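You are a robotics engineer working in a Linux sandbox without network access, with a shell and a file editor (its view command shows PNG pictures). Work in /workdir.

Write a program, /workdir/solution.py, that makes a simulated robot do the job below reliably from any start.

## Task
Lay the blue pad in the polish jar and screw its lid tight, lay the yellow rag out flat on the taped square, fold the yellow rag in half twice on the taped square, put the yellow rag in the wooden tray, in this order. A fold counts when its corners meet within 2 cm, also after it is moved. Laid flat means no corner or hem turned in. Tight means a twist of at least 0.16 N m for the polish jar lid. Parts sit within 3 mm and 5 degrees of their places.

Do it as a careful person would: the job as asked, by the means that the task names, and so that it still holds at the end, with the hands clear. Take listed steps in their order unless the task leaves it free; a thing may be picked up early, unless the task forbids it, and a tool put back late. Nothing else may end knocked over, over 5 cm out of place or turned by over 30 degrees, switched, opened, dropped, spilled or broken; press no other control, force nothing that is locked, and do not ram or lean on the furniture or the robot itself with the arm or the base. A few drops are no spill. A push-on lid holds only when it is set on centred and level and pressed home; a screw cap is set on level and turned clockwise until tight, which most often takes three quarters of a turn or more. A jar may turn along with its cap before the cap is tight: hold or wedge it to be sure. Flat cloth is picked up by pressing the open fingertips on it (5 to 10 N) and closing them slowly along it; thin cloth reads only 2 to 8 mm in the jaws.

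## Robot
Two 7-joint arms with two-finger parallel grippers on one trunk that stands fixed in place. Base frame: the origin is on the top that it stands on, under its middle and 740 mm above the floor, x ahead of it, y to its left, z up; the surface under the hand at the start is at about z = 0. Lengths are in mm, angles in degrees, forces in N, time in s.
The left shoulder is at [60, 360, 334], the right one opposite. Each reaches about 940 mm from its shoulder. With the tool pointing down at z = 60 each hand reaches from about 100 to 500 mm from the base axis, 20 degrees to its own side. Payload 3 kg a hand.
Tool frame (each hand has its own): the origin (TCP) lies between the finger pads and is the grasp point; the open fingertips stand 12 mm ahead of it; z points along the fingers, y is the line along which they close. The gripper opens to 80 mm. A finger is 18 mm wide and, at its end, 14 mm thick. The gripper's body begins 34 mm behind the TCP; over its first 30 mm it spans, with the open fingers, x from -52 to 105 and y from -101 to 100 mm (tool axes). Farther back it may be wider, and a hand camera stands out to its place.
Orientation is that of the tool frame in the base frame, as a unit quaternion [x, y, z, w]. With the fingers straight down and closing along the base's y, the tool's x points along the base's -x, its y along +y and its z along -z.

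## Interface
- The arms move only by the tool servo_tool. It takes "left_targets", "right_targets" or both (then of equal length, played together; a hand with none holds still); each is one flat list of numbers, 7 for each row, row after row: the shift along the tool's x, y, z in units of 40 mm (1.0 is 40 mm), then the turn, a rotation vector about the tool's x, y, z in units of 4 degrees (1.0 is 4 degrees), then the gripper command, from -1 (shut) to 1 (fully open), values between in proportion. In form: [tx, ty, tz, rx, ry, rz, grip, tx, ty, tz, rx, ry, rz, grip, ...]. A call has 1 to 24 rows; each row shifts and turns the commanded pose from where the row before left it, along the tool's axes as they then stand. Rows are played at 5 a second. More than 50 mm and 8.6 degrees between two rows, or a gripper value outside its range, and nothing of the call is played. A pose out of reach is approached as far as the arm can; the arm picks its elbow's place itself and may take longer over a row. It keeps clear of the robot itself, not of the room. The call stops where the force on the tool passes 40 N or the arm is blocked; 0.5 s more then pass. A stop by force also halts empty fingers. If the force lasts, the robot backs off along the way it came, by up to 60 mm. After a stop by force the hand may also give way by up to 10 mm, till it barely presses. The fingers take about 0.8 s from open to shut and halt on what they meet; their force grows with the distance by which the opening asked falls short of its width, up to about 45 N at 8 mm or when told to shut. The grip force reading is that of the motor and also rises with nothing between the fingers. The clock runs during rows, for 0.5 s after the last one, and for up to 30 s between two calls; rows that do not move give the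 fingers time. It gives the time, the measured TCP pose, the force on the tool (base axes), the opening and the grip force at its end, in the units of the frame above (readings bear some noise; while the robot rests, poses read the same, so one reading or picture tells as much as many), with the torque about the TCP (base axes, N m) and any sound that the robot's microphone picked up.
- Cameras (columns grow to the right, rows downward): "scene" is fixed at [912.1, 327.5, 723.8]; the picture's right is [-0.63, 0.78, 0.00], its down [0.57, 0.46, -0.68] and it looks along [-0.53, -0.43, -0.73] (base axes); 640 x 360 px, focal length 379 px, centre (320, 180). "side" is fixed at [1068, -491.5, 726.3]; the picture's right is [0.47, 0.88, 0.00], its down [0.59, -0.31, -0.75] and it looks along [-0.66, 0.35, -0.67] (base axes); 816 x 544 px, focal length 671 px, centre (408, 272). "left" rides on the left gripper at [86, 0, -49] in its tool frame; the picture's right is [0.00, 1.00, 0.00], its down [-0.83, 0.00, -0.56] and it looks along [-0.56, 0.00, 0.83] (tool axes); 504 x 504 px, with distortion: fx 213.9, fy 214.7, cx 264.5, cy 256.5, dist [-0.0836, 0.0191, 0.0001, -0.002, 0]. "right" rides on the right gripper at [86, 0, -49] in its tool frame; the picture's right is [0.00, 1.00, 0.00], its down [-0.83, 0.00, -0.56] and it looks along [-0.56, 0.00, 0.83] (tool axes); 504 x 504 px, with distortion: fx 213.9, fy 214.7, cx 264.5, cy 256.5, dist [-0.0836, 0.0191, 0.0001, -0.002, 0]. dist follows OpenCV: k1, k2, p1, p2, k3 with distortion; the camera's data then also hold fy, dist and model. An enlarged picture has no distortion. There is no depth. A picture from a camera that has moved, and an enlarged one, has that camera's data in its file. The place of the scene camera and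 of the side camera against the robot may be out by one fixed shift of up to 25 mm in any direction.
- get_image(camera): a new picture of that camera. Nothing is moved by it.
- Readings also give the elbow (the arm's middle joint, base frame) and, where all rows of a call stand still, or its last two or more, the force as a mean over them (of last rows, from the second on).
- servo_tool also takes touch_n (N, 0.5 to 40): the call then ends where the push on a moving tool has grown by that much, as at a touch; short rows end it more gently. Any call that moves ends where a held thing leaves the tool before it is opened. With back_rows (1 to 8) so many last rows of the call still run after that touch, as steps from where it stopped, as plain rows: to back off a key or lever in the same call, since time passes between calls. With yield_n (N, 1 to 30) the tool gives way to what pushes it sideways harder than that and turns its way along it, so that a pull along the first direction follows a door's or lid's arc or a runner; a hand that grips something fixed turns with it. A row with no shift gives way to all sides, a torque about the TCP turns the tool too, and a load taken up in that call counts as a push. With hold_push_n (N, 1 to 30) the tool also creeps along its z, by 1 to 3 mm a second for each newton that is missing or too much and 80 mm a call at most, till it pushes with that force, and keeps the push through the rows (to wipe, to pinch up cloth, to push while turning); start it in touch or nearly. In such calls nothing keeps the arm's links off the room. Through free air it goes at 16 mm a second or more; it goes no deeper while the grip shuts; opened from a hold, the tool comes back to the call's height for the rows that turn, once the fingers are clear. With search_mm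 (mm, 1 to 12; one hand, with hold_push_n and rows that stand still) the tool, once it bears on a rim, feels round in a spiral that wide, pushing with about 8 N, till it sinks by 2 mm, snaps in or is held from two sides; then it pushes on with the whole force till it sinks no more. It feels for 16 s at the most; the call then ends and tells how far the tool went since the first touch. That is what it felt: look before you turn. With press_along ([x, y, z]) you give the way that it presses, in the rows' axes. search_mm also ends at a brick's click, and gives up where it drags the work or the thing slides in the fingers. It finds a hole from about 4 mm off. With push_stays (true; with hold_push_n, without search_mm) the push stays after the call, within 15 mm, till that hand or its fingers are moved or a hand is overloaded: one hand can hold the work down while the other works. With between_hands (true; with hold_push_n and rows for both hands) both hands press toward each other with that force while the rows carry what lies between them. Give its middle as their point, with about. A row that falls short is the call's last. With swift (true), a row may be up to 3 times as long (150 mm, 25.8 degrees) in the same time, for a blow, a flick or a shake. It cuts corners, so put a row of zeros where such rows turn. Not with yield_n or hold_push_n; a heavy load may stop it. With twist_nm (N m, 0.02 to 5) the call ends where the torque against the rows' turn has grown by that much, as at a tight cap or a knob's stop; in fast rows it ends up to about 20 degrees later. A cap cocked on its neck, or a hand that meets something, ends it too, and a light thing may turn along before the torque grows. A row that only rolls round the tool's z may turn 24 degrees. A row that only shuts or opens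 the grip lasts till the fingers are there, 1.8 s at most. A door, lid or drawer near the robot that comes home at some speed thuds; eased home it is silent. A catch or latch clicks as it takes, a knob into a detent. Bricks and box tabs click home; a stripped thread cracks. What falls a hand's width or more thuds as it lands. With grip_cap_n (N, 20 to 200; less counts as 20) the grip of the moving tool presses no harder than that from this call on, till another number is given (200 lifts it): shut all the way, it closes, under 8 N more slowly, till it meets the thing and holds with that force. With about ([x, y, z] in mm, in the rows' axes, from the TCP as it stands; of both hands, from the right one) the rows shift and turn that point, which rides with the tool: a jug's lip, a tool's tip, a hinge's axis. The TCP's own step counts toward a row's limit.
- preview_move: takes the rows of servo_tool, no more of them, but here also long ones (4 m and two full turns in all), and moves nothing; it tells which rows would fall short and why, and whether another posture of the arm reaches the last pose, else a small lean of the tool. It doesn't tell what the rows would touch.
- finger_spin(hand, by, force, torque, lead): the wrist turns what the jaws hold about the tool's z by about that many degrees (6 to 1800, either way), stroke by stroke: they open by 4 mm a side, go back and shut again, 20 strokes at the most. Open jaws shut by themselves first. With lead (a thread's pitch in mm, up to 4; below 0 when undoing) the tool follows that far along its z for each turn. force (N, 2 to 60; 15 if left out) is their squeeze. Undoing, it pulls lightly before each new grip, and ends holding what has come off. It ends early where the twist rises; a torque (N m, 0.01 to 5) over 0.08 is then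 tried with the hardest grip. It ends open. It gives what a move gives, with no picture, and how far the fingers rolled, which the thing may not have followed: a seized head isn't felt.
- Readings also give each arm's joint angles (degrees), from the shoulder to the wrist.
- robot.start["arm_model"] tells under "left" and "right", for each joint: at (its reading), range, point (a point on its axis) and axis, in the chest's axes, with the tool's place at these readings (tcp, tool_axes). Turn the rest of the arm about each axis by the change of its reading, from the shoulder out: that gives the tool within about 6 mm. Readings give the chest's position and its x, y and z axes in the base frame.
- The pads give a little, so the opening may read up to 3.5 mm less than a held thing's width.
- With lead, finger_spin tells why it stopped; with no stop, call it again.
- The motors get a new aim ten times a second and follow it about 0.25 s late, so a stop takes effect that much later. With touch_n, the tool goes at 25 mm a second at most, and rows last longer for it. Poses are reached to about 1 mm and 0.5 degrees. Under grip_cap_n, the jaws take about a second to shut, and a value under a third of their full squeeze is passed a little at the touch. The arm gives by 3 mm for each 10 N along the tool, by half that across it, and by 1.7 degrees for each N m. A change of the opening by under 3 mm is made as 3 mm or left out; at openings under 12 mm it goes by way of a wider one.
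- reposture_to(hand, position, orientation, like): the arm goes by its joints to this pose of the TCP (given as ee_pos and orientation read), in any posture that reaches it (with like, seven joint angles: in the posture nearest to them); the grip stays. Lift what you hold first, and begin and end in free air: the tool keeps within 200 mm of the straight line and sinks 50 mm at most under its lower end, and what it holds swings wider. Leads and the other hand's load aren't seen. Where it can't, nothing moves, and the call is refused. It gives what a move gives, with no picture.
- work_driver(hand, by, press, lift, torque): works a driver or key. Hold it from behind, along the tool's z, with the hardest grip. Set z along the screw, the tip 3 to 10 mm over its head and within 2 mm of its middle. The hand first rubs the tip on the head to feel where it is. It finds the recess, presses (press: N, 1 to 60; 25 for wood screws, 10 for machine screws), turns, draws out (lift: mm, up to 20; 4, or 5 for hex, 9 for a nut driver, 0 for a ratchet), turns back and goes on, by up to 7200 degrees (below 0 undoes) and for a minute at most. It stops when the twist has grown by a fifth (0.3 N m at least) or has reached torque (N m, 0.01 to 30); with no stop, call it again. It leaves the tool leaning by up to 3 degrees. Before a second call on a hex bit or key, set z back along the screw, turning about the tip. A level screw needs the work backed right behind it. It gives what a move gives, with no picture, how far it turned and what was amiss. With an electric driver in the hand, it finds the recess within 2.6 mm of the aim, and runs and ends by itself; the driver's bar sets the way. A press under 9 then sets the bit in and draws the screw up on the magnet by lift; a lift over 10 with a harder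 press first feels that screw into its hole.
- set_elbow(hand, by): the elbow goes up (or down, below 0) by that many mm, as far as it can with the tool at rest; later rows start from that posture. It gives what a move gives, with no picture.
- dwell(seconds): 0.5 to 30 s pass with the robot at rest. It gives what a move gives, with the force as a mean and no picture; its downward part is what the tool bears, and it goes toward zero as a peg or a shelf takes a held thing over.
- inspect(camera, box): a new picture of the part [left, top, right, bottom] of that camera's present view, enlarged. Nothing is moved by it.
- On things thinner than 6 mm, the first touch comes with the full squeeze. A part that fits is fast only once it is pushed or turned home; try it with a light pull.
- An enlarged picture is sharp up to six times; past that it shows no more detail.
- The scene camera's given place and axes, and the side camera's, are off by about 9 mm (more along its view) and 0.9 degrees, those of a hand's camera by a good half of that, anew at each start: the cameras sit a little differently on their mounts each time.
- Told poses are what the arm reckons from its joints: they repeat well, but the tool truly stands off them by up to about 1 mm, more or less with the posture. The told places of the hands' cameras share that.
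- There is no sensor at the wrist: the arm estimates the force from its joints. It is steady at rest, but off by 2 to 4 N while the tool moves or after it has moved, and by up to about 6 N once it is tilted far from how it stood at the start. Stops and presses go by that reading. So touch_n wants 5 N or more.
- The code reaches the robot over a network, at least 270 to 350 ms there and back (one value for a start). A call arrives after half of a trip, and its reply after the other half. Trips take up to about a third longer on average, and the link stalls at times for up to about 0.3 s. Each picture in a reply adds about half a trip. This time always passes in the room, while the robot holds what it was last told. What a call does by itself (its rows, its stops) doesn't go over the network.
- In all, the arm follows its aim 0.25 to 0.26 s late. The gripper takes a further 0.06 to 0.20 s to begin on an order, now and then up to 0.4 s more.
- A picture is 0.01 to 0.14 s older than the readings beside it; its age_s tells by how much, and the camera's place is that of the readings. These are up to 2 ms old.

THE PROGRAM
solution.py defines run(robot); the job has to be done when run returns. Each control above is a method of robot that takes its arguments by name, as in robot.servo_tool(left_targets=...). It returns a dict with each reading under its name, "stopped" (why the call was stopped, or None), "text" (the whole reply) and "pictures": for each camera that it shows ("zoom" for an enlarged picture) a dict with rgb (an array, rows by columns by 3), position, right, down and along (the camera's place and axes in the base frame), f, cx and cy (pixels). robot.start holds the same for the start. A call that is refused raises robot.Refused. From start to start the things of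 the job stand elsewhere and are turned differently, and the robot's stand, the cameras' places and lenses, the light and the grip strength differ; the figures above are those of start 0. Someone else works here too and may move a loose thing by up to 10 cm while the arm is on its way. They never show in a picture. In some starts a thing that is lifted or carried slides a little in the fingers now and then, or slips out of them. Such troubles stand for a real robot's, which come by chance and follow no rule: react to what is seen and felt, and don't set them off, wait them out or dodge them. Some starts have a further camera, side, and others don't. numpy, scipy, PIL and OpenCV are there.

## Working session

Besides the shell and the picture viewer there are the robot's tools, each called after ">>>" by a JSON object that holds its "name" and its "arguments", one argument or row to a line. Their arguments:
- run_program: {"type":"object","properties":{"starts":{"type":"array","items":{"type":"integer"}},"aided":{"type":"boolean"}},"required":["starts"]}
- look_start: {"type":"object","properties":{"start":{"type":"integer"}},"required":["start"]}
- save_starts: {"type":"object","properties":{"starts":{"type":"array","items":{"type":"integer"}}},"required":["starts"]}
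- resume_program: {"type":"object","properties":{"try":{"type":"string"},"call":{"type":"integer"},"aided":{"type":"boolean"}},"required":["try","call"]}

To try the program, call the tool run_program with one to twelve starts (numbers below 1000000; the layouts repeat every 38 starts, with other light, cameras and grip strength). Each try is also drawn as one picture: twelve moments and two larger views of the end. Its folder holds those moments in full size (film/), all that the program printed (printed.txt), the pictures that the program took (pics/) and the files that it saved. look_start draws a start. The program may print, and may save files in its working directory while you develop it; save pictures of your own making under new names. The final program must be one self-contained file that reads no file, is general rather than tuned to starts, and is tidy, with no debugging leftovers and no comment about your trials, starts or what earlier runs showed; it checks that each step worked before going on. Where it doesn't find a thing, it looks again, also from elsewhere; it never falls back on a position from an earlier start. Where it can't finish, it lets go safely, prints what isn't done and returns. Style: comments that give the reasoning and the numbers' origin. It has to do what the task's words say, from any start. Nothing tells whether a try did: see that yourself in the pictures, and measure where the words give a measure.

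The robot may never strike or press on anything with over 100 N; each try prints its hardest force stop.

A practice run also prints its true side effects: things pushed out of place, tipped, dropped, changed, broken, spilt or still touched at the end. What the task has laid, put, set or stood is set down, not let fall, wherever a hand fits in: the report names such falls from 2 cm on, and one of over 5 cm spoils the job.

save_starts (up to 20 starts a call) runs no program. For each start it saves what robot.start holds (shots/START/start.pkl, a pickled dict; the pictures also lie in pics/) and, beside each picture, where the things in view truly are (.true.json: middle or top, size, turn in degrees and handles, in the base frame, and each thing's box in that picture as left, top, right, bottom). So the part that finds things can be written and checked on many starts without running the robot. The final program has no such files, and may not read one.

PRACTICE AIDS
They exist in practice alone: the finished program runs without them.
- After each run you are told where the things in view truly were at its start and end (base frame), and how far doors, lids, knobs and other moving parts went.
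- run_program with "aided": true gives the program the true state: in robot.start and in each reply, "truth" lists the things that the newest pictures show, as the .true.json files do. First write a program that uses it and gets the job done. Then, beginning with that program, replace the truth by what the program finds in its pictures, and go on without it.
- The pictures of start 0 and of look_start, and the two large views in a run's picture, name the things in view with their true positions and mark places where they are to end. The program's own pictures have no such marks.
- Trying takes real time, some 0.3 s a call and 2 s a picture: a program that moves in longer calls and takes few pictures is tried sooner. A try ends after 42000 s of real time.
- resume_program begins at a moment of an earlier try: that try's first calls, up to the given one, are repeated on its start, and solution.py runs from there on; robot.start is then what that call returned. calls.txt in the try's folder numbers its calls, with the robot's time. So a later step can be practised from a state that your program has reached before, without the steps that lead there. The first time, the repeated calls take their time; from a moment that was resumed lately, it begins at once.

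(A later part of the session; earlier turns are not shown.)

```bash
cd /workdir; cat src/head.py src/const.py src/geo.py src/view.py
```

```text
"""Lays the pad in the polish jar and screws its lid tight; then lays the rag flat on the taped
square, folds it twice and puts it in the tray. Lengths are in mm, angles in degrees.

Everything is found with the two hand cameras, which are first fitted on the tape. Both parts of
the job are loops of looking and then doing what is needed next, so a slip, a miss or a thing
that was moved is made good by the same steps.
"""
import itertools
import re
from collections import namedtuple

import cv2
import numpy as np
from scipy import ndimage
from scipy.optimize import least_squares
from scipy.spatial.transform import Rotation as Rot

# Sizes in mm, measured in pictures of the things.
RAG_SIDES = (372, 334)
TRAY_SIDE, TRAY_RIM, TRAY_FLOOR = 240, 40, 6
BOARD_TOP = 12
TIPS = 12  # the fingertips' lead on the TCP


class Unfinished(Exception):
    """A step has failed for good; the text says why."""


HANDS = ("left", "right")
UP = np.array([0.0, 0.0, 1.0])


def heading(degrees):
    """Unit vectors on the table for these angles from the x axis."""
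    radians = np.radians(degrees)
    return np.stack([np.cos(radians), np.sin(radians)], -1)


def bearing(vector):
    return float(np.degrees(np.arctan2(vector[1], vector[0])))


def wrap(degrees, middle=0.0):
    return (degrees - middle + 180) % 360 - 180 + middle


def length(vector):
    return float(np.linalg.norm(vector))


def unit(vector):
    return np.asarray(vector, float) / max(length(vector), 1e-9)


def at(xy, z):
    return np.array([xy[0], xy[1], z], float)


def turn(axis, degrees):
    return Rot.from_rotvec(unit(axis) * degrees, degrees=True).as_matrix()


def halfway(a, b):
    return a @ Rot.from_rotvec(Rot.from_matrix(a.T @ b).as_rotvec() / 2).as_matrix()


def down(yaw, pitch=0.0):
    """The tool pointing down, with its camera on the side opposite to `yaw` and the jaws
    closing across it. A pitch above 0 tips the fingers toward the camera's side."""
    return turn(UP, yaw) @ turn((0, 1, 0), pitch) @ np.diag([-1.0, 1.0, -1.0])


def across(vector):
    """The vector turned a quarter turn to the left."""
    return np.array([-vector[1], vector[0]])


class Box:
    """A rectangle on the top: its middle, its half sizes and its yaw."""

    def __init__(self, middle, half, yaw):
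        self.middle, self.half, self.yaw = np.asarray(middle, float), np.asarray(half, float), yaw

    def inset(self, points):
        """How far points lie inside it; below 0 they lie outside."""
        local = (np.asarray(points)[..., :2] - self.middle) @ heading([self.yaw, self.yaw + 90]).T
        return (self.half - np.abs(local)).min(axis=-1)


class Frame:
    """A frame on the bench top, given by its place and yaw in the base frame."""

    def __init__(self, origin=(0, 0), yaw=0.0):
        self.origin, self.yaw = at(origin, 0), yaw

    def axes(self, axes):
        return turn(UP, -self.yaw) @ np.asarray(axes, float)

    def point(self, point):
        return self.axes(np.asarray(point, float) - self.origin)


class View:
    """One picture with its camera. `mount` (3 angles in degrees, 3 shifts in mm, in
    the camera's axes) corrects the told pose for the way the camera really sits."""

    def __init__(self, picture, mount=None, frame=Frame()):
        self.rgb = np.asarray(picture["rgb"], np.float32)
        self.told_axes = frame.axes(np.column_stack([picture[k] for k in ("right", "down", "along")]))
        self.told_pos = frame.point(picture["position"])
        self.focal = np.array([picture["f"], picture.get("fy", picture["f"])], float)
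        self.centre = np.array([picture["cx"], picture["cy"]], float)
        self.dist = np.array(picture.get("dist", np.zeros(5)), float)
        self.remount(np.zeros(6) if mount is None else mount)

    def remount(self, mount):
        self.axes = self.told_axes @ Rot.from_rotvec(mount[:3], degrees=True).as_matrix()
        self.pos = self.told_pos + self.told_axes @ mount[3:]

    def project(self, points):
        local = (np.asarray(points, float) - self.pos) @ self.axes
        depth = np.maximum(local[..., 2], 1e-3)
        x, y = local[..., 0] / depth, local[..., 1] / depth
        k1, k2, p1, p2, k3 = self.dist
        r2 = np.minimum(x * x + y * y, 6.0)  # the lens model holds only inside the picture
        k = 1 + k1 * r2 + k2 * r2 ** 2 + k3 * r2 ** 3
        bent = np.stack([x * k + 2 * p1 * x * y + p2 * (r2 + 2 * x * x),
                         y * k + p1 * (r2 + 2 * y * y) + 2 * p2 * x * y], -1)
        return np.clip(bent * self.focal + self.centre, -1e4, 1e4)

    def flat_pixels(self, pixels):
        """Pixels as directions [x, y, 1] in the camera's axes."""
        bent = ((np.asarray(pixels, float) - self.centre) / self.focal).reshape(-1, 1, 2)
        flat = cv2.undistortPointsIter(bent, np.eye(3), self.dist, None, None,
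                                       (cv2.TERM_CRITERIA_COUNT, 30, 0)).reshape(-1, 2)
        return np.column_stack([flat, np.ones(len(flat))])

    def on_plane(self, flat, z=0.0):
        rays = flat @ self.axes.T
        return self.pos + rays * ((z - self.pos[2]) / rays[:, 2:])

    def sample(self, points, image=None):
        """Colours at points of the room (rows x columns x 3); 0 outside the picture."""
        pixels = self.project(points).astype(np.float32)
        return cv2.remap(self.rgb if image is None else image, pixels[..., 0], pixels[..., 1],
                         cv2.INTER_LINEAR)

    def plan(self, grid, z=0.0, image=None):
        """The picture as seen from straight above, on a Grid at height z."""
        return self.sample(grid.points(z), image)


class Grid:
    """A raster on the table: rows run along x, columns along y."""

    def __init__(self, centre, half, step=1.0):
        self.step = step
        self.origin = np.asarray(centre, float)[:2] - half
        self.shape = tuple(np.broadcast_to(np.round(2 * np.asarray(half) / step), 2).astype(int))

    def points(self, z=0.0):
        cells = np.stack(np.indices(self.shape), -1)
        return np.concatenate([self.place(cells), np.full(self.shape + (1,), z)], -1)

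    def place(self, cells):
        return self.origin + np.asarray(cells, float) * self.step

    def cell(self, xy):
        return (np.asarray(xy, float)[..., :2] - self.origin) / self.step
```

```bash
cd /workdir; cat src/rig.py src/eyes.py
```

```text
# Joint 7 gives each hand about 330 degrees of yaw over the bench; these are the middles.
YAW_MIDDLE = {"left": -100.0, "right": 52.0}
# Distances from the shoulder at which the elbow is folded right in, and nearly straight.
NEAREST, FARTHEST = 270, 790


class Rig:
    """The two arms, moved by goals in the base frame. A goal is (position, axes, opening);
    what is None or left out stays. Rows count from the pose last asked for, not from the
    measured one, so that pose is tracked here."""

    def __init__(self, robot):
        self.robot, self.now, self.frame = robot, robot.start, Frame()
        self.opening = {hand: self.width(hand) for hand in HANDS}
        self.aim, self.postures = {}, {}
        self.sync()

    def work_in(self, frame):
        """From now on, poses count in this frame instead of the base frame."""
        self.frame = frame
        self.aim = {hand: (frame.point(pos), frame.axes(axes)) for hand, (pos, axes) in self.aim.items()}

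    def pos(self, hand):
        return self.frame.point(self.now[hand + "_ee_pos"])

    def axes(self, hand):
        return self.frame.axes(Rot.from_quat(self.now[hand + "_orientation"]).as_matrix())

    def shoulder(self, hand):
        return self.frame.point([60, 360 if hand == "left" else -360, 334])

    def reaches(self, hand, xy):
        """Whether the hand gets down to the top here while it points straight down."""
        return NEAREST < length(xy - self.shoulder(hand)[:2]) < FARTHEST

    def within_reach(self, hand, pos, axes):
        """The position, moved away from the shoulder if the elbow can't fold far enough for it.
        By the arm's model the wrist lies 207 mm behind the TCP and 88 mm off the tool's axis, and
        comes no nearer to the shoulder than 212 mm."""
        away = pos - 207 * axes[:, 2] - self.shoulder(hand)
        missing = 88 + np.sqrt(max(212 ** 2 - away[2] ** 2, 0)) - length(away[:2])
        return pos + max(missing, 0) * at(unit(away[:2]), 0)

    def width(self, hand):
        return float(self.now[hand + "_width"])

    def force(self, hand):
        return self.frame.axes(self.now[hand + "_force"])

    def sync(self, hands=HANDS):
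        for hand in hands:
            self.aim[hand] = (self.pos(hand), self.axes(hand))

    @staticmethod
    def split(hand, axes):
        """An orientation as a yaw within the hand's range and a lean (rotation vector)."""
        yaw = wrap(bearing((axes[1, 1], -axes[0, 1])), YAW_MIDDLE[hand])
        return yaw, Rot.from_matrix(down(yaw).T @ axes).as_rotvec(degrees=True)

    def yaw(self, hand):
        return self.split(hand, self.aim[hand][1])[0]

    def play(self, paths, **options):
        """Plays poses (position, axes, opening), one a row. False if cut short."""
        first = 0
        while first < len(next(iter(paths.values()))):
            targets = {}
            for hand, path in paths.items():
                rows = []
                for pos, axes, opening in path[first:first + 24]:
                    last_pos, last_axes = self.aim[hand]
                    rows += [*(last_axes.T @ (pos - last_pos) / 40),
                             *(Rot.from_matrix(last_axes.T @ axes).as_rotvec(degrees=True) / 4),
                             np.clip(opening / 40 - 1, -1, 1)]
                    self.aim[hand], self.opening[hand] = (pos, axes), opening
                targets[hand + "_targets"] = np.round(rows, 6).tolist()
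            self.now = self.robot.servo_tool(**targets, **options)
            stop = self.now["stopped"] or ""
            if not stop and "out of reach" not in self.now["text"]:
                first += 24
                continue
            self.sync(paths)
            row = re.search(r"row (\d+)", stop)
            if row:
                first += int(row.group(1)) - 1
                self.opening.update({hand: path[first][2] for hand, path in paths.items()})
            if not row or "left the tool" not in stop:
                return False
            # Cloth that shifts in the jaws also sets this stop off, so the move is finished
            # (by a half step, as the arm lags) and the caller checks what is still held.
            paths = {hand: [((self.aim[hand][0] + path[first][0]) / 2,
                             halfway(self.aim[hand][1], path[first][1]), path[first][2])] + path[first:]
                     for hand, path in paths.items()}
            first = 0
        return True

    def follow(self, legs, **options):
        """Straight legs in one go. A leg maps hands to goals, and may give "step" (mm a
        row) and "rest" (rows of standing still at its end)."""
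        hands = [hand for hand in HANDS if any(hand in leg for leg in legs)]
        last = {hand: (*self.aim[hand], self.opening[hand]) for hand in hands}
        paths = {hand: [] for hand in hands}
        for leg in legs:
            count, ends = 1, {}
            for hand in hands:
                goal = (*leg.get(hand, ()), None, None, None)
                pos, axes, opening = (old if new is None else new for old, new in zip(last[hand], goal))
                a, b = (np.r_[p, np.hstack(self.split(hand, r))] for p, r in (last[hand][:2], (pos, axes)))
                ends[hand] = (a, b, opening)
                # A row may be 50 mm and 8.6 degrees long.
                count = max(count, int(np.ceil(length(b[:3] - a[:3]) / leg.get("step", 45) - 1e-6)),
                            int(np.ceil(length(b[3:] - a[3:]) / 7.5)))
            for hand, (a, b, opening) in ends.items():
                for share in np.minimum(np.arange(1, count + leg.get("rest", 0) + 1) / count, 1):
                    x = a + (b - a) * share
                    axes = down(x[3]) @ Rot.from_rotvec(x[4:], degrees=True).as_matrix()
                    paths[hand].append((self.within_reach(hand, x[:3], axes), axes, opening))
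                last[hand] = (x[:3], axes, opening)
        return self.play(paths, **options)

    def move(self, **leg):
        return self.follow([leg])

    def travel(self, **goals):
        """A move of empty hands through free air. An arm that has wound itself into a posture
        from which it can't go on is first taken back to the one in which it began."""
        if self.move(**goals):
            return True
        for hand in goals:
            self.unwind(hand)
        return self.move(**goals)

    def unwind(self, hand):
        start = self.robot.start
        self.move(**{hand: (at(self.pos(hand), max(self.pos(hand)[2], 250)),)})
        self.reposture(hand, start, start[hand + "_joint angles"])

    def keep_posture(self, place):
        """The elbows wander from move to move until the arms get in each other's way, so at a
        place that is visited often they are taken back to where they were on the first visit."""
        for hand in HANDS:
            joints = list(self.now[hand + "_joint angles"])
            first = self.postures.setdefault((hand, place), joints)
            if np.abs(np.subtract(joints, first)).max() > 12:
                print("    repost", hand[0], lst(joints), lst(first))  #dev
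                self.reposture(hand, self.now, first)

    def reposture(self, hand, readings, joints):
        try:
            self.now = self.robot.reposture_to(hand=hand, position=list(readings[hand + "_ee_pos"]),
                                               orientation=list(readings[hand + "_orientation"]), like=list(joints))
        except self.robot.Refused as why:
            print("    refused", str(why)[:150])  #dev
            pass  # the other arm is in the way; the caller sees whether the next move works
        self.sync([hand])

    def lower(self, hand, z):
        """Goes down to z, or till the hand or its load touches something."""
        return self.follow([{hand: (at(self.aim[hand][0], z),), "step": 2.5}], touch_n=8)

    def release(self, hand, opening):
        """Takes the push off (the arm gives 0.3 mm a newton) and opens gently."""
        self.sync([hand])
        eased = self.pos(hand) + UP * 0.3 * max(self.force(hand)[2], 0)
        self.follow([{hand: (eased,), "rest": 1}, {hand: (None, None, self.width(hand) + 4)},
                     {hand: (None, None, opening), "rest": 1}])
        self.sync([hand])

    def clear(self):
        """Sets down whatever is still held, and lifts both hands away."""
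        for hand in HANDS:
            if self.opening[hand] < 30 and self.width(hand) > 1:
                self.lower(hand, 20)
                self.release(hand, min(self.width(hand) + 20, 80))
        self.move(**{hand: (at(self.pos(hand), max(self.pos(hand)[2], 250)),) for hand in HANDS})

    def roll(self, hand, by, step=22.0, **options):
        """Turns a hand about its own axis, clockwise from above. Such rows may be 24 degrees."""
        pos, axes = self.aim[hand]
        count = int(np.ceil(abs(by) / step - 0.01))
        return self.play({hand: [(pos, axes @ turn(UP, by * (i + 1) / count), self.opening[hand])
                                 for i in range(count)]}, **options)


class Eyes:
    """The hand cameras. They sit up to 2 cm off their told places, so they are first fitted
    on the tape; the fixed cameras are too far off and too often hidden to be of use."""

    # Poses (position, yaw, pitch) that show the tape from different sides and heights.
    SURVEY = ({"left": ((520, 100, 300), -20, 25), "right": ((470, -200, 300), 0, 25)},
              {"left": ((460, 60, 220), -90, 10), "right": ((480, -220, 220), 80, 10)},
              {"left": ((450, 70, 300), -160, 20), "right": ((430, -260, 300), 150, 20)})

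    def __init__(self, rig):
        self.rig = rig
        views = {hand: [View(rig.robot.start["pictures"][hand])] for hand in HANDS}
        self.white = {hand: np.ones(3, np.float32) for hand in HANDS}
        for shift in ((0, 0, 0), (-30, -80, 60), (30, 80, 60)):
            for poses in self.SURVEY:
                rig.travel(**{hand: (np.add(p, shift, dtype=float), down(yaw, pitch), 80)
                              for hand, (p, yaw, pitch) in poses.items()})
                for hand in HANDS:
                    views[hand].append(View(rig.robot.get_image(camera=hand)["pictures"][hand]))
                    views[hand][-1].rgb /= self.white[hand]
            for hand in HANDS:
                tint = np.median([table_colour(view) for view in views[hand]], axis=0).astype(np.float32)
                self.white[hand] *= tint
                for view in views[hand]:
                    view.rgb /= tint
            square = find_square(views["left"] + views["right"])
            if square:
                self.mounts, square, errors = calibrate(views, square)
                # A good fit has some 700 marks on the tape, half of them within 0.2 mm.
                if len(errors) > 250 and np.median(np.abs(errors)) < 0.6:
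                    break
        else:
            raise Unfinished("the taped square can't be found")
        self.lenses = {hand: views[hand][-1] for hand in HANDS}
        for hand, lens in self.lenses.items():  # from here on in the tool's frame
            lens.pos, lens.axes = (lens.pos - rig.pos(hand)) @ rig.axes(hand), rig.axes(hand).T @ lens.axes
        rig.work_in(Frame(square.centre, square.yaw))

    def view(self, hand, box=None):
        if box is None:
            reply = self.rig.robot.get_image(camera=hand)
            picture = reply["pictures"][hand]
        else:
            reply = self.rig.robot.inspect(camera=hand, box=[int(x) for x in box])
            picture = reply["pictures"]["zoom"]
        self.reply = reply  #dev
        view = View(picture, self.mounts[hand], self.rig.frame)
        view.rgb /= self.white[hand]
        return view

    def close_view(self, hand, point, half):
        """An enlarged picture of what lies within `half` of a point."""
        lens, local = self.lenses[hand], (point - self.rig.pos(hand)) @ self.rig.axes(hand)
        pixel, reach = lens.project(local), half * lens.focal[0] / length(local - lens.pos)
        return self.view(hand, np.clip([*(pixel - reach), *(pixel + reach)], 0, 503))
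```

```bash
cd /workdir; cat src/round.py src/polish.py
```

```text
def warmth(colours):
    """1 for the jar's brown, its label and its wax; 0 for the top and the board."""
    return np.clip((-blueness(colours) - 0.04) / 0.08, 0, 1)


def greenness(colours):
    red, green, blue = np.moveaxis(colours, -1, 0)
    return (green - np.maximum(red, blue)) / (red + green + blue + 15)


def darkness(colours):
    """1 for the lid's black. The board in shadow is as dark, but green."""
    red, green, blue = np.moveaxis(colours, -1, 0)
    total = colours.sum(-1) + 15
    dark = np.clip(np.log(0.75 * np.percentile(total, 70) / total) / 0.5, 0, 1) * (total > 15)
    return dark * np.clip(1.5 - (np.abs(green - red) + np.abs(green - blue)) / total / 0.08, 0, 1)


def padness(colours):
    return np.clip((blueness(colours) - 0.05) / 0.12, 0, 1)


# A round thing: its radius and height, how to tell its colour, the band (radii) in which that
# colour shows from above, and the circles that show as edges. A circle is (radius, height,
# side); it shows on the camera's side (1), on the far side (-1) or all round (0).
Kind = namedtuple("Kind", "name radius height colour band circles")
JAR = Kind("jar", 26, 51, warmth, (0, 24),
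           ((19.5, 51, 0), (22.3, 49.5, -1), (26, 32.5, 1), (26, 5.5, 1), (26, 0.5, 1)))
LID = Kind("lid", 27, 14, darkness, (0, 25), ((26.5, 12.7, -1), (25, 14, 1), (26.5, 0, 1)))
PAD = Kind("pad", 17, 16, padness, (0, 16), ((16.7, 14.5, -1), (15.3, 16, 1), (16.7, 0.5, 1)))


def spots(view, kind, grid, z):
    """Likely places of a thing in a picture from above, best first."""
    like = kind.colour(view.plan(grid, z)).astype(np.float32)
    reach = int((kind.radius + 14) / grid.step)
    radii = np.hypot(*np.indices((2 * reach + 1,) * 2) - reach) * grid.step
    inside = (radii >= kind.band[0]) & (radii <= kind.band[1])
    outside = (radii > kind.radius + 5) & (radii < kind.radius + 13)
    score = cv2.filter2D(like, -1, (inside / inside.sum() - outside / outside.sum()).astype(np.float32))
    score = np.pad(cv2.GaussianBlur(score, (0, 0), 2)[reach:-reach, reach:-reach], reach)
    peaks = np.argwhere((score == ndimage.maximum_filter(score, 2 * reach)) & (score > 0.3))
    return [at(grid.place(p), z) for p in sorted(peaks, key=lambda p: -score[tuple(p)])]


def find_board(view, grid):
    """What shows of the green board (230 by 80 mm) as a Box, or None."""
    green = cv2.GaussianBlur(greenness(view.plan(grid, BOARD_TOP)), (0, 0), 1.5) > 0.012
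    labels, count = ndimage.label(ndimage.binary_opening(green, iterations=3))
    if not count:
        return None
    cells = np.argwhere(labels == 1 + np.bincount(labels.ravel())[1:].argmax())
    middle, size, yaw = cv2.minAreaRect(grid.place(cells).astype(np.float32))
    return Box(middle, np.array(size) / 2, yaw) if 120 < max(size) < 260 else None


def share(view, colour, centre, radii):
    """How much of a level ring between two radii shows this colour."""
    points = Grid(centre, radii[1]).points(centre[2])
    off = np.linalg.norm(points - centre, axis=-1)
    return float(colour(view.sample(points))[(off >= radii[0]) & (off <= radii[1])].mean())


class Edges:
    """Colour edges of a picture at several blurs, as a tensor that gives their strength
    across any direction. The logarithm makes them the same in light and in shadow."""

    BLURS = (12, 6, 3, 1.5)

    def __init__(self, view):
        self.view, self.tensors = view, {}
        log = np.log(view.rgb + 12)
        log += 1.5 * (log - log.mean(axis=-1, keepdims=True))  # shadows have no hue edge
        for blur in self.BLURS:
            soft = cv2.GaussianBlur(log, (0, 0), blur) * blur
            y, x = np.gradient(soft, axis=(0, 1))
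            self.tensors[blur] = np.dstack([(x * x).sum(-1), (x * y).sum(-1), (y * y).sum(-1)])

    def support(self, kind, poses, blur=BLURS[-1]):
        """For each pose (middle of the top, lean in x and y), how well its circles lie on
        edges, from 0 to 1."""
        axis = np.column_stack([poses[:, 3:], np.ones(len(poses))])
        axis /= np.linalg.norm(axis, axis=1, keepdims=True)
        side = np.cross(axis, self.view.pos - poses[:, :3])
        side /= np.linalg.norm(side, axis=1, keepdims=True)
        toward = np.cross(side, axis)
        strengths = []
        for radius, height, part in kind.circles:
            ring = heading(np.linspace(*{1: (-72, 72, 20), -1: (80, 280, 28), 0: (0, 351, 40)}[part]))
            pixels = self.view.project((poses[:, :3] - (kind.height - height) * axis)[:, None] + radius * (
                ring[:, :1] * toward[:, None] + ring[:, 1:] * side[:, None])).astype(np.float32)
            x, y = np.moveaxis(np.gradient(pixels, axis=1), -1, 0)
            xx, xy, yy = np.moveaxis(cv2.remap(self.tensors[blur], pixels[..., 0], pixels[..., 1],
                                               cv2.INTER_LINEAR), -1, 0)
            energy = np.maximum(xx * y * y - 2 * xy * x * y + yy * x * x, 0)
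            strengths.append(np.sqrt(energy / (x * x + y * y + 1e-6)))
        strengths = np.concatenate(strengths, axis=1)
        return (strengths / (strengths + 0.1)).mean(axis=1)


class Thing:
    """Where a round thing is, fitted to the edges in one or more pictures by a random
    search that narrows as the blur is taken off."""

    def __init__(self, kind, views, top):
        edges = [Edges(view) for view in views]
        random = np.random.default_rng(0)
        found = []
        for leaning in (0.05, 0.3):  # once as if it stood level, once as if it leant on something
            mean, covariance = np.r_[top, 0, 0], np.diag(np.square([4, 4, 6, leaning, leaning]))
            for blur in np.repeat(Edges.BLURS, 5):
                poses = random.multivariate_normal(mean, covariance, 600)
                best = poses[np.argsort(-sum(e.support(kind, poses, blur) for e in edges))[:50]]
                covariance = 0.25 * covariance + (best - mean).T @ (best - mean) / len(best)
                mean = best.mean(axis=0)
            found.append(([float(e.support(kind, mean[None])[0]) for e in edges], mean))
        fits, self.pose = max(found, key=lambda f: sum(f[0]))
        self.kind, self.views, self.fit = kind, views, min(fits)
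        self.top, self.axis = self.pose[:3], unit([*self.pose[3:], 1])
        self.tilt = float(np.degrees(np.arccos(self.axis[2])))


class Polish:
    """The pad, the jar and its lid: the left hand's work, in the frame of the taped square."""

    # Camera places and yaws for a look from above; the first shows the bench's left part.
    LOOKOUTS = (((20, 320), 0), ((-70, 380), -50), ((20, 140), 20), ((60, 330), -150))
    # How far under a thing's top the fingertips go, the opening asked for, and the least opening
    # that shows a hold. The pad is soft: 10 mm of squeeze holds it with about 6 N.
    GRIPS = {JAR: (27, 0, 47), LID: (11, 0, 47), PAD: (8, 24, 24.6)}
    FOUND = 0.26  # a thing's edges support its fit by 0.3 to 0.75, the bare bench by 0.2 at most
    START_YAW = 55  # a clockwise stroke begins at this end of the wrist's range

    def __init__(self, rig, eyes):
        self.rig, self.eyes = rig, eyes
        self.places = {JAR: [], PAD: [], LID: []}
        self.board = Box(self.LOOKOUTS[0][0], 0, 0)

    def do(self):
        """Looks at the jar and does what it needs next, so that whatever failed is done again."""
        for _ in range(10):
            jar = self.find(JAR)
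            # A jar on the board's edge would tip under the lid, one by the tape be hit later.
            if jar.tilt > 6 or jar.top[1] < 255:
                if self.take(jar):
                    self.set_down(JAR)
            elif not self.has_pad(jar):
                self.lay_pad(jar)
            elif self.close(jar):
                return
        raise Unfinished("the pad or the lid would not stay in place")

    def overlook(self, xy, yaw):
        axes, grid = down(yaw, 18), Grid(xy, 270, 1.5)
        self.rig.travel(left=(at(xy, 350) - axes @ self.eyes.lenses["left"].pos, axes))
        view = self.eyes.view("left")
        keep(self, "over", [view])  #dev
        for kind in self.places:
            # Half of the board's height serves for a thing on it as for one beside it.
            self.places[kind] = [place for place in spots(view, kind, grid, BOARD_TOP / 2 + kind.height)
                                 if self.rig.reaches("left", place[:2])]
        self.board = find_board(view, grid) or self.board

    def examine(self, kind, top):
        """Fits a thing to pictures from all round it, in which the camera's errors cancel."""
        rig = self.rig
        yaws = sorted(self.START_YAW - 90 * np.arange(4), reverse=rig.yaw("left") > -80)
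        rig.travel(left=(at(top, max(top[2] + 72, 105)), down(rig.yaw("left"))))
        views = []
        for yaw in yaws:
            rig.roll("left", rig.yaw("left") - yaw)
            views.append(self.eyes.close_view("left", top - UP * kind.height / 2, 55))
        thing = Thing(kind, views, top)
        keep(self, kind.name, views, thing, top)  #dev
        return thing if thing.fit > self.FOUND and thing.tilt < 40 else None

    def find(self, kind):
        """Tries where the thing was last seen, then looks over the bench from several places."""
        for lookout in (None, *self.LOOKOUTS):
            if lookout:
                self.overlook(*lookout)
            for place in self.places[kind][:2 if lookout else 1]:
                thing = self.examine(kind, place)
                if thing:
                    self.places[kind] = [thing.top]
                    return thing
        raise Unfinished("the %s can't be found" % kind.name)

    def still_there(self, thing):
        """A last look, since someone may have moved it; a shift of 3 mm halves the support."""
        view = self.eyes.close_view("left", thing.top - UP * thing.kind.height / 2, 55)
        support = Edges(view).support(thing.kind, thing.pose[None])[0]
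        print("   last look %s %.2f of %.2f" % (thing.kind.name, support, thing.fit))  #dev
        return support > 0.7 * thing.fit

    @staticmethod
    def has_pad(jar):
        """Blue fills the mouth from every side, and none shows over the rim."""
        mouth = jar.top - 2 * UP
        return all(share(view, padness, mouth, (0, 12)) > 0.7 and share(view, padness, mouth, (22, 28)) < 0.1
                   for view in jar.views)

    def holds(self, kind):
        return self.GRIPS[kind][2] < self.rig.width("left") < 2 * kind.radius + 4

    def grip_axes(self, thing, tcp, opening):
        """Axes for a grip along the thing's axis, at the yaw that best keeps the fingers and the
        gripper's body off what lies around."""
        lean = turn(np.cross(UP, thing.axis), thing.tilt)
        ground = Grid(tcp, 130, 4).points().reshape(-1, 3)
        ground[self.board.inset(ground) > -2, 2] = BOARD_TOP
        around = np.concatenate([ground] + [Grid(places[0], kind.radius, 3).points(places[0][2]).reshape(-1, 3)
                                            for kind, places in self.places.items()
                                            if places and kind is not thing.kind])

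        def cost(yaw):
            x, y, z = ((around - tcp) @ lean @ down(yaw)).T
            fingers = (np.abs(x) < 13) & (np.abs(np.abs(y) - opening / 2 - 8) < 13) & (z < TIPS + 1)
            body = (x > -55) & (x < 108) & (np.abs(y) < 103) & (z < -31)
            # On a leaning thing the camera goes to the high side and the jaws lie level.
            askew = thing.tilt * abs(wrap(yaw - bearing(thing.axis)))
            return 50 * fingers.sum() + 10 * body.sum() + askew / 10 + abs(yaw - self.rig.yaw("left")) / 5

        return lean @ down(min(np.arange(-250, 51, 5), key=cost))

    def take(self, thing):
        """Picks a thing up and holds it level. False, with empty jaws, if that fails."""
        rig = self.rig
        depth, squeeze, _ = self.GRIPS[thing.kind]
        opening = 2 * thing.kind.radius + 18
        tcp = thing.top + thing.axis * (TIPS - depth)
        axes, above = self.grip_axes(thing, tcp, opening), tcp + 50 * thing.axis
        if not (rig.follow([dict(left=(at(above, rig.aim["left"][0][2]), axes, opening)), dict(left=(above,))])
                and self.still_there(thing)):
            return False
        if (rig.move(left=(tcp + (depth + 8) * thing.axis,), step=20)
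                and rig.follow([dict(left=(tcp,), step=5)], touch_n=10)):
            rig.move(left=(None, None, squeeze))
        state(self, "gripped", False)  #dev
        gripped = self.holds(thing.kind)
        if not gripped:
            rig.move(left=(None, None, opening))
        rig.follow([dict(left=(tcp + 15 * thing.axis,), step=8), dict(left=(at(tcp, 105), down(rig.yaw("left"))))])
        return gripped and self.holds(thing.kind)

    def set_down(self, kind):
        """Stands what the hand holds on the nearest free part of the board."""
        rig = self.rig
        places = Grid(self.board.middle, 120, 4).points().reshape(-1, 3)
        room = np.minimum(self.board.inset(places) - 30, places[:, 1] - 280)
        for other, seen_at in self.places.items():
            if seen_at and other is not kind:
                room = np.minimum(room, np.linalg.norm((places - seen_at[0])[:, :2], axis=1) - 70)
        way = np.linalg.norm((places - rig.pos("left"))[:, :2], axis=1)
        place = places[np.argmin(way - 20 * np.minimum(room, 0))]
        grip = kind.height - self.GRIPS[kind][0] + TIPS
        rig.follow([dict(left=(at(place, rig.aim["left"][0][2]),)),
                    dict(left=(at(place, BOARD_TOP + grip + 8),), step=20)])
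        rig.lower("left", grip - 4)
        rig.release("left", 2 * kind.radius + 18)
        rig.move(left=(at(place, 120),), step=25)
        self.places[kind] = [at(place, BOARD_TOP + kind.height)]

    def carry(self, kind, jar):
        """Brings a thing over the jar. Returns the jar as it stands then, or None."""
        rig = self.rig
        if not self.take(self.find(kind)):
            return None
        above = jar.top + 72 * UP
        rig.follow([dict(left=(at(rig.pos("left"), above[2]),)), dict(left=(above,))])
        rig.roll("left", rig.yaw("left") - self.START_YAW)
        if not self.still_there(jar):
            jar = self.find(JAR)
            rig.move(left=(jar.top + 72 * UP,))
            rig.roll("left", rig.yaw("left") - self.START_YAW)
        if not self.holds(kind):
            return None
        return jar if jar.tilt <= 6 else self.set_down(kind)

    def lay_pad(self, jar):
        """The fingers don't fit into the mouth, so they stop 2 mm over the rim, with the pad's
        lower part in it and a few mm left to sink."""
        rig = self.rig
        jar = self.carry(PAD, jar)
        if jar:
            rig.move(left=(jar.top + 26 * UP,), step=25)
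            rig.follow([dict(left=(jar.top + (TIPS + 2) * UP,), step=4)], touch_n=10)
            rig.follow([dict(left=(None, None, 42), rest=2), dict(left=(jar.top + 72 * UP,), step=20)])
            state(self, "laid")  #dev
            self.places[PAD] = [jar.top]

    def close(self, jar):
        """Sets the lid on and screws it down. Its top stands 13 mm over the jar's where it rests
        on the rim, 8 mm on the start of the thread and 2.5 mm when it is home."""
        rig = self.rig
        jar = self.carry(LID, jar)
        if not jar:
            return False
        rig.follow([dict(left=(jar.top + 24 * UP,), step=25), dict(left=(jar.top + 17 * UP,), step=4),
                    dict(left=(jar.top + 10.5 * UP,), step=1.5, rest=3)])
        state(self, "set on %.1f" % (rig.pos("left")[2] - jar.top[2]))  #dev
        if rig.pos("left")[2] > jar.top[2] + 12:
            rig.play({"left": [(*rig.aim["left"], 0)] * 3}, hold_push_n=10, search_mm=4)
            rig.sync(["left"])
            state(self, "searched")  #dev
        place = rig.pos("left")
        for attempt in range(3):
            place = self.screw(place, jar.top[2], regrip=attempt > 0)
            self.places[JAR], self.places[LID] = [at(place, jar.top[2])], [at(place, jar.top[2] + 5)]
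            lid = self.examine(LID, self.places[LID][0])
            if not lid or any(share(view, padness, lid.top, (0, 20)) > 0.1 for view in lid.views):
                return False
            height, place = lid.top[2] - jar.top[2], lid.top
            print("  LID height %.1f tilt %.1f" % (height, lid.tilt))  #dev
            if height < 4.2 and lid.tilt < 5:
                return True
            if height > 10 or lid.tilt > 7:
                break
        if self.take(lid):
            self.set_down(LID)
        return False

    def screw(self, place, jar_top, regrip):
        """The thread takes 450 degrees. No second hand fits beside this one to hold the jar, so the
        jar is wedged between lid and board: under 30 N it turns along only at about 0.28 N m."""
        rig = self.rig
        for degrees, push in ((305, 20), (305, 20), (130, 30)):
            if regrip:
                rig.roll("left", rig.yaw("left") - self.START_YAW)
                rig.follow([dict(left=(at(place, max(place[2], jar_top + 4.5)), down(self.START_YAW), 66),
                                 step=15, rest=1), dict(left=(None, None, 0))])
            if not self.holds(LID):
                break
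            rig.roll("left", degrees, 13, hold_push_n=push, twist_nm=0.45)
            state(self, "stroke")  #dev
            rig.release("left", 66)
            place, regrip = rig.pos("left"), True
        rig.release("left", 66)
        rig.move(left=(at(place, jar_top + 75),), step=20)
        return place
```

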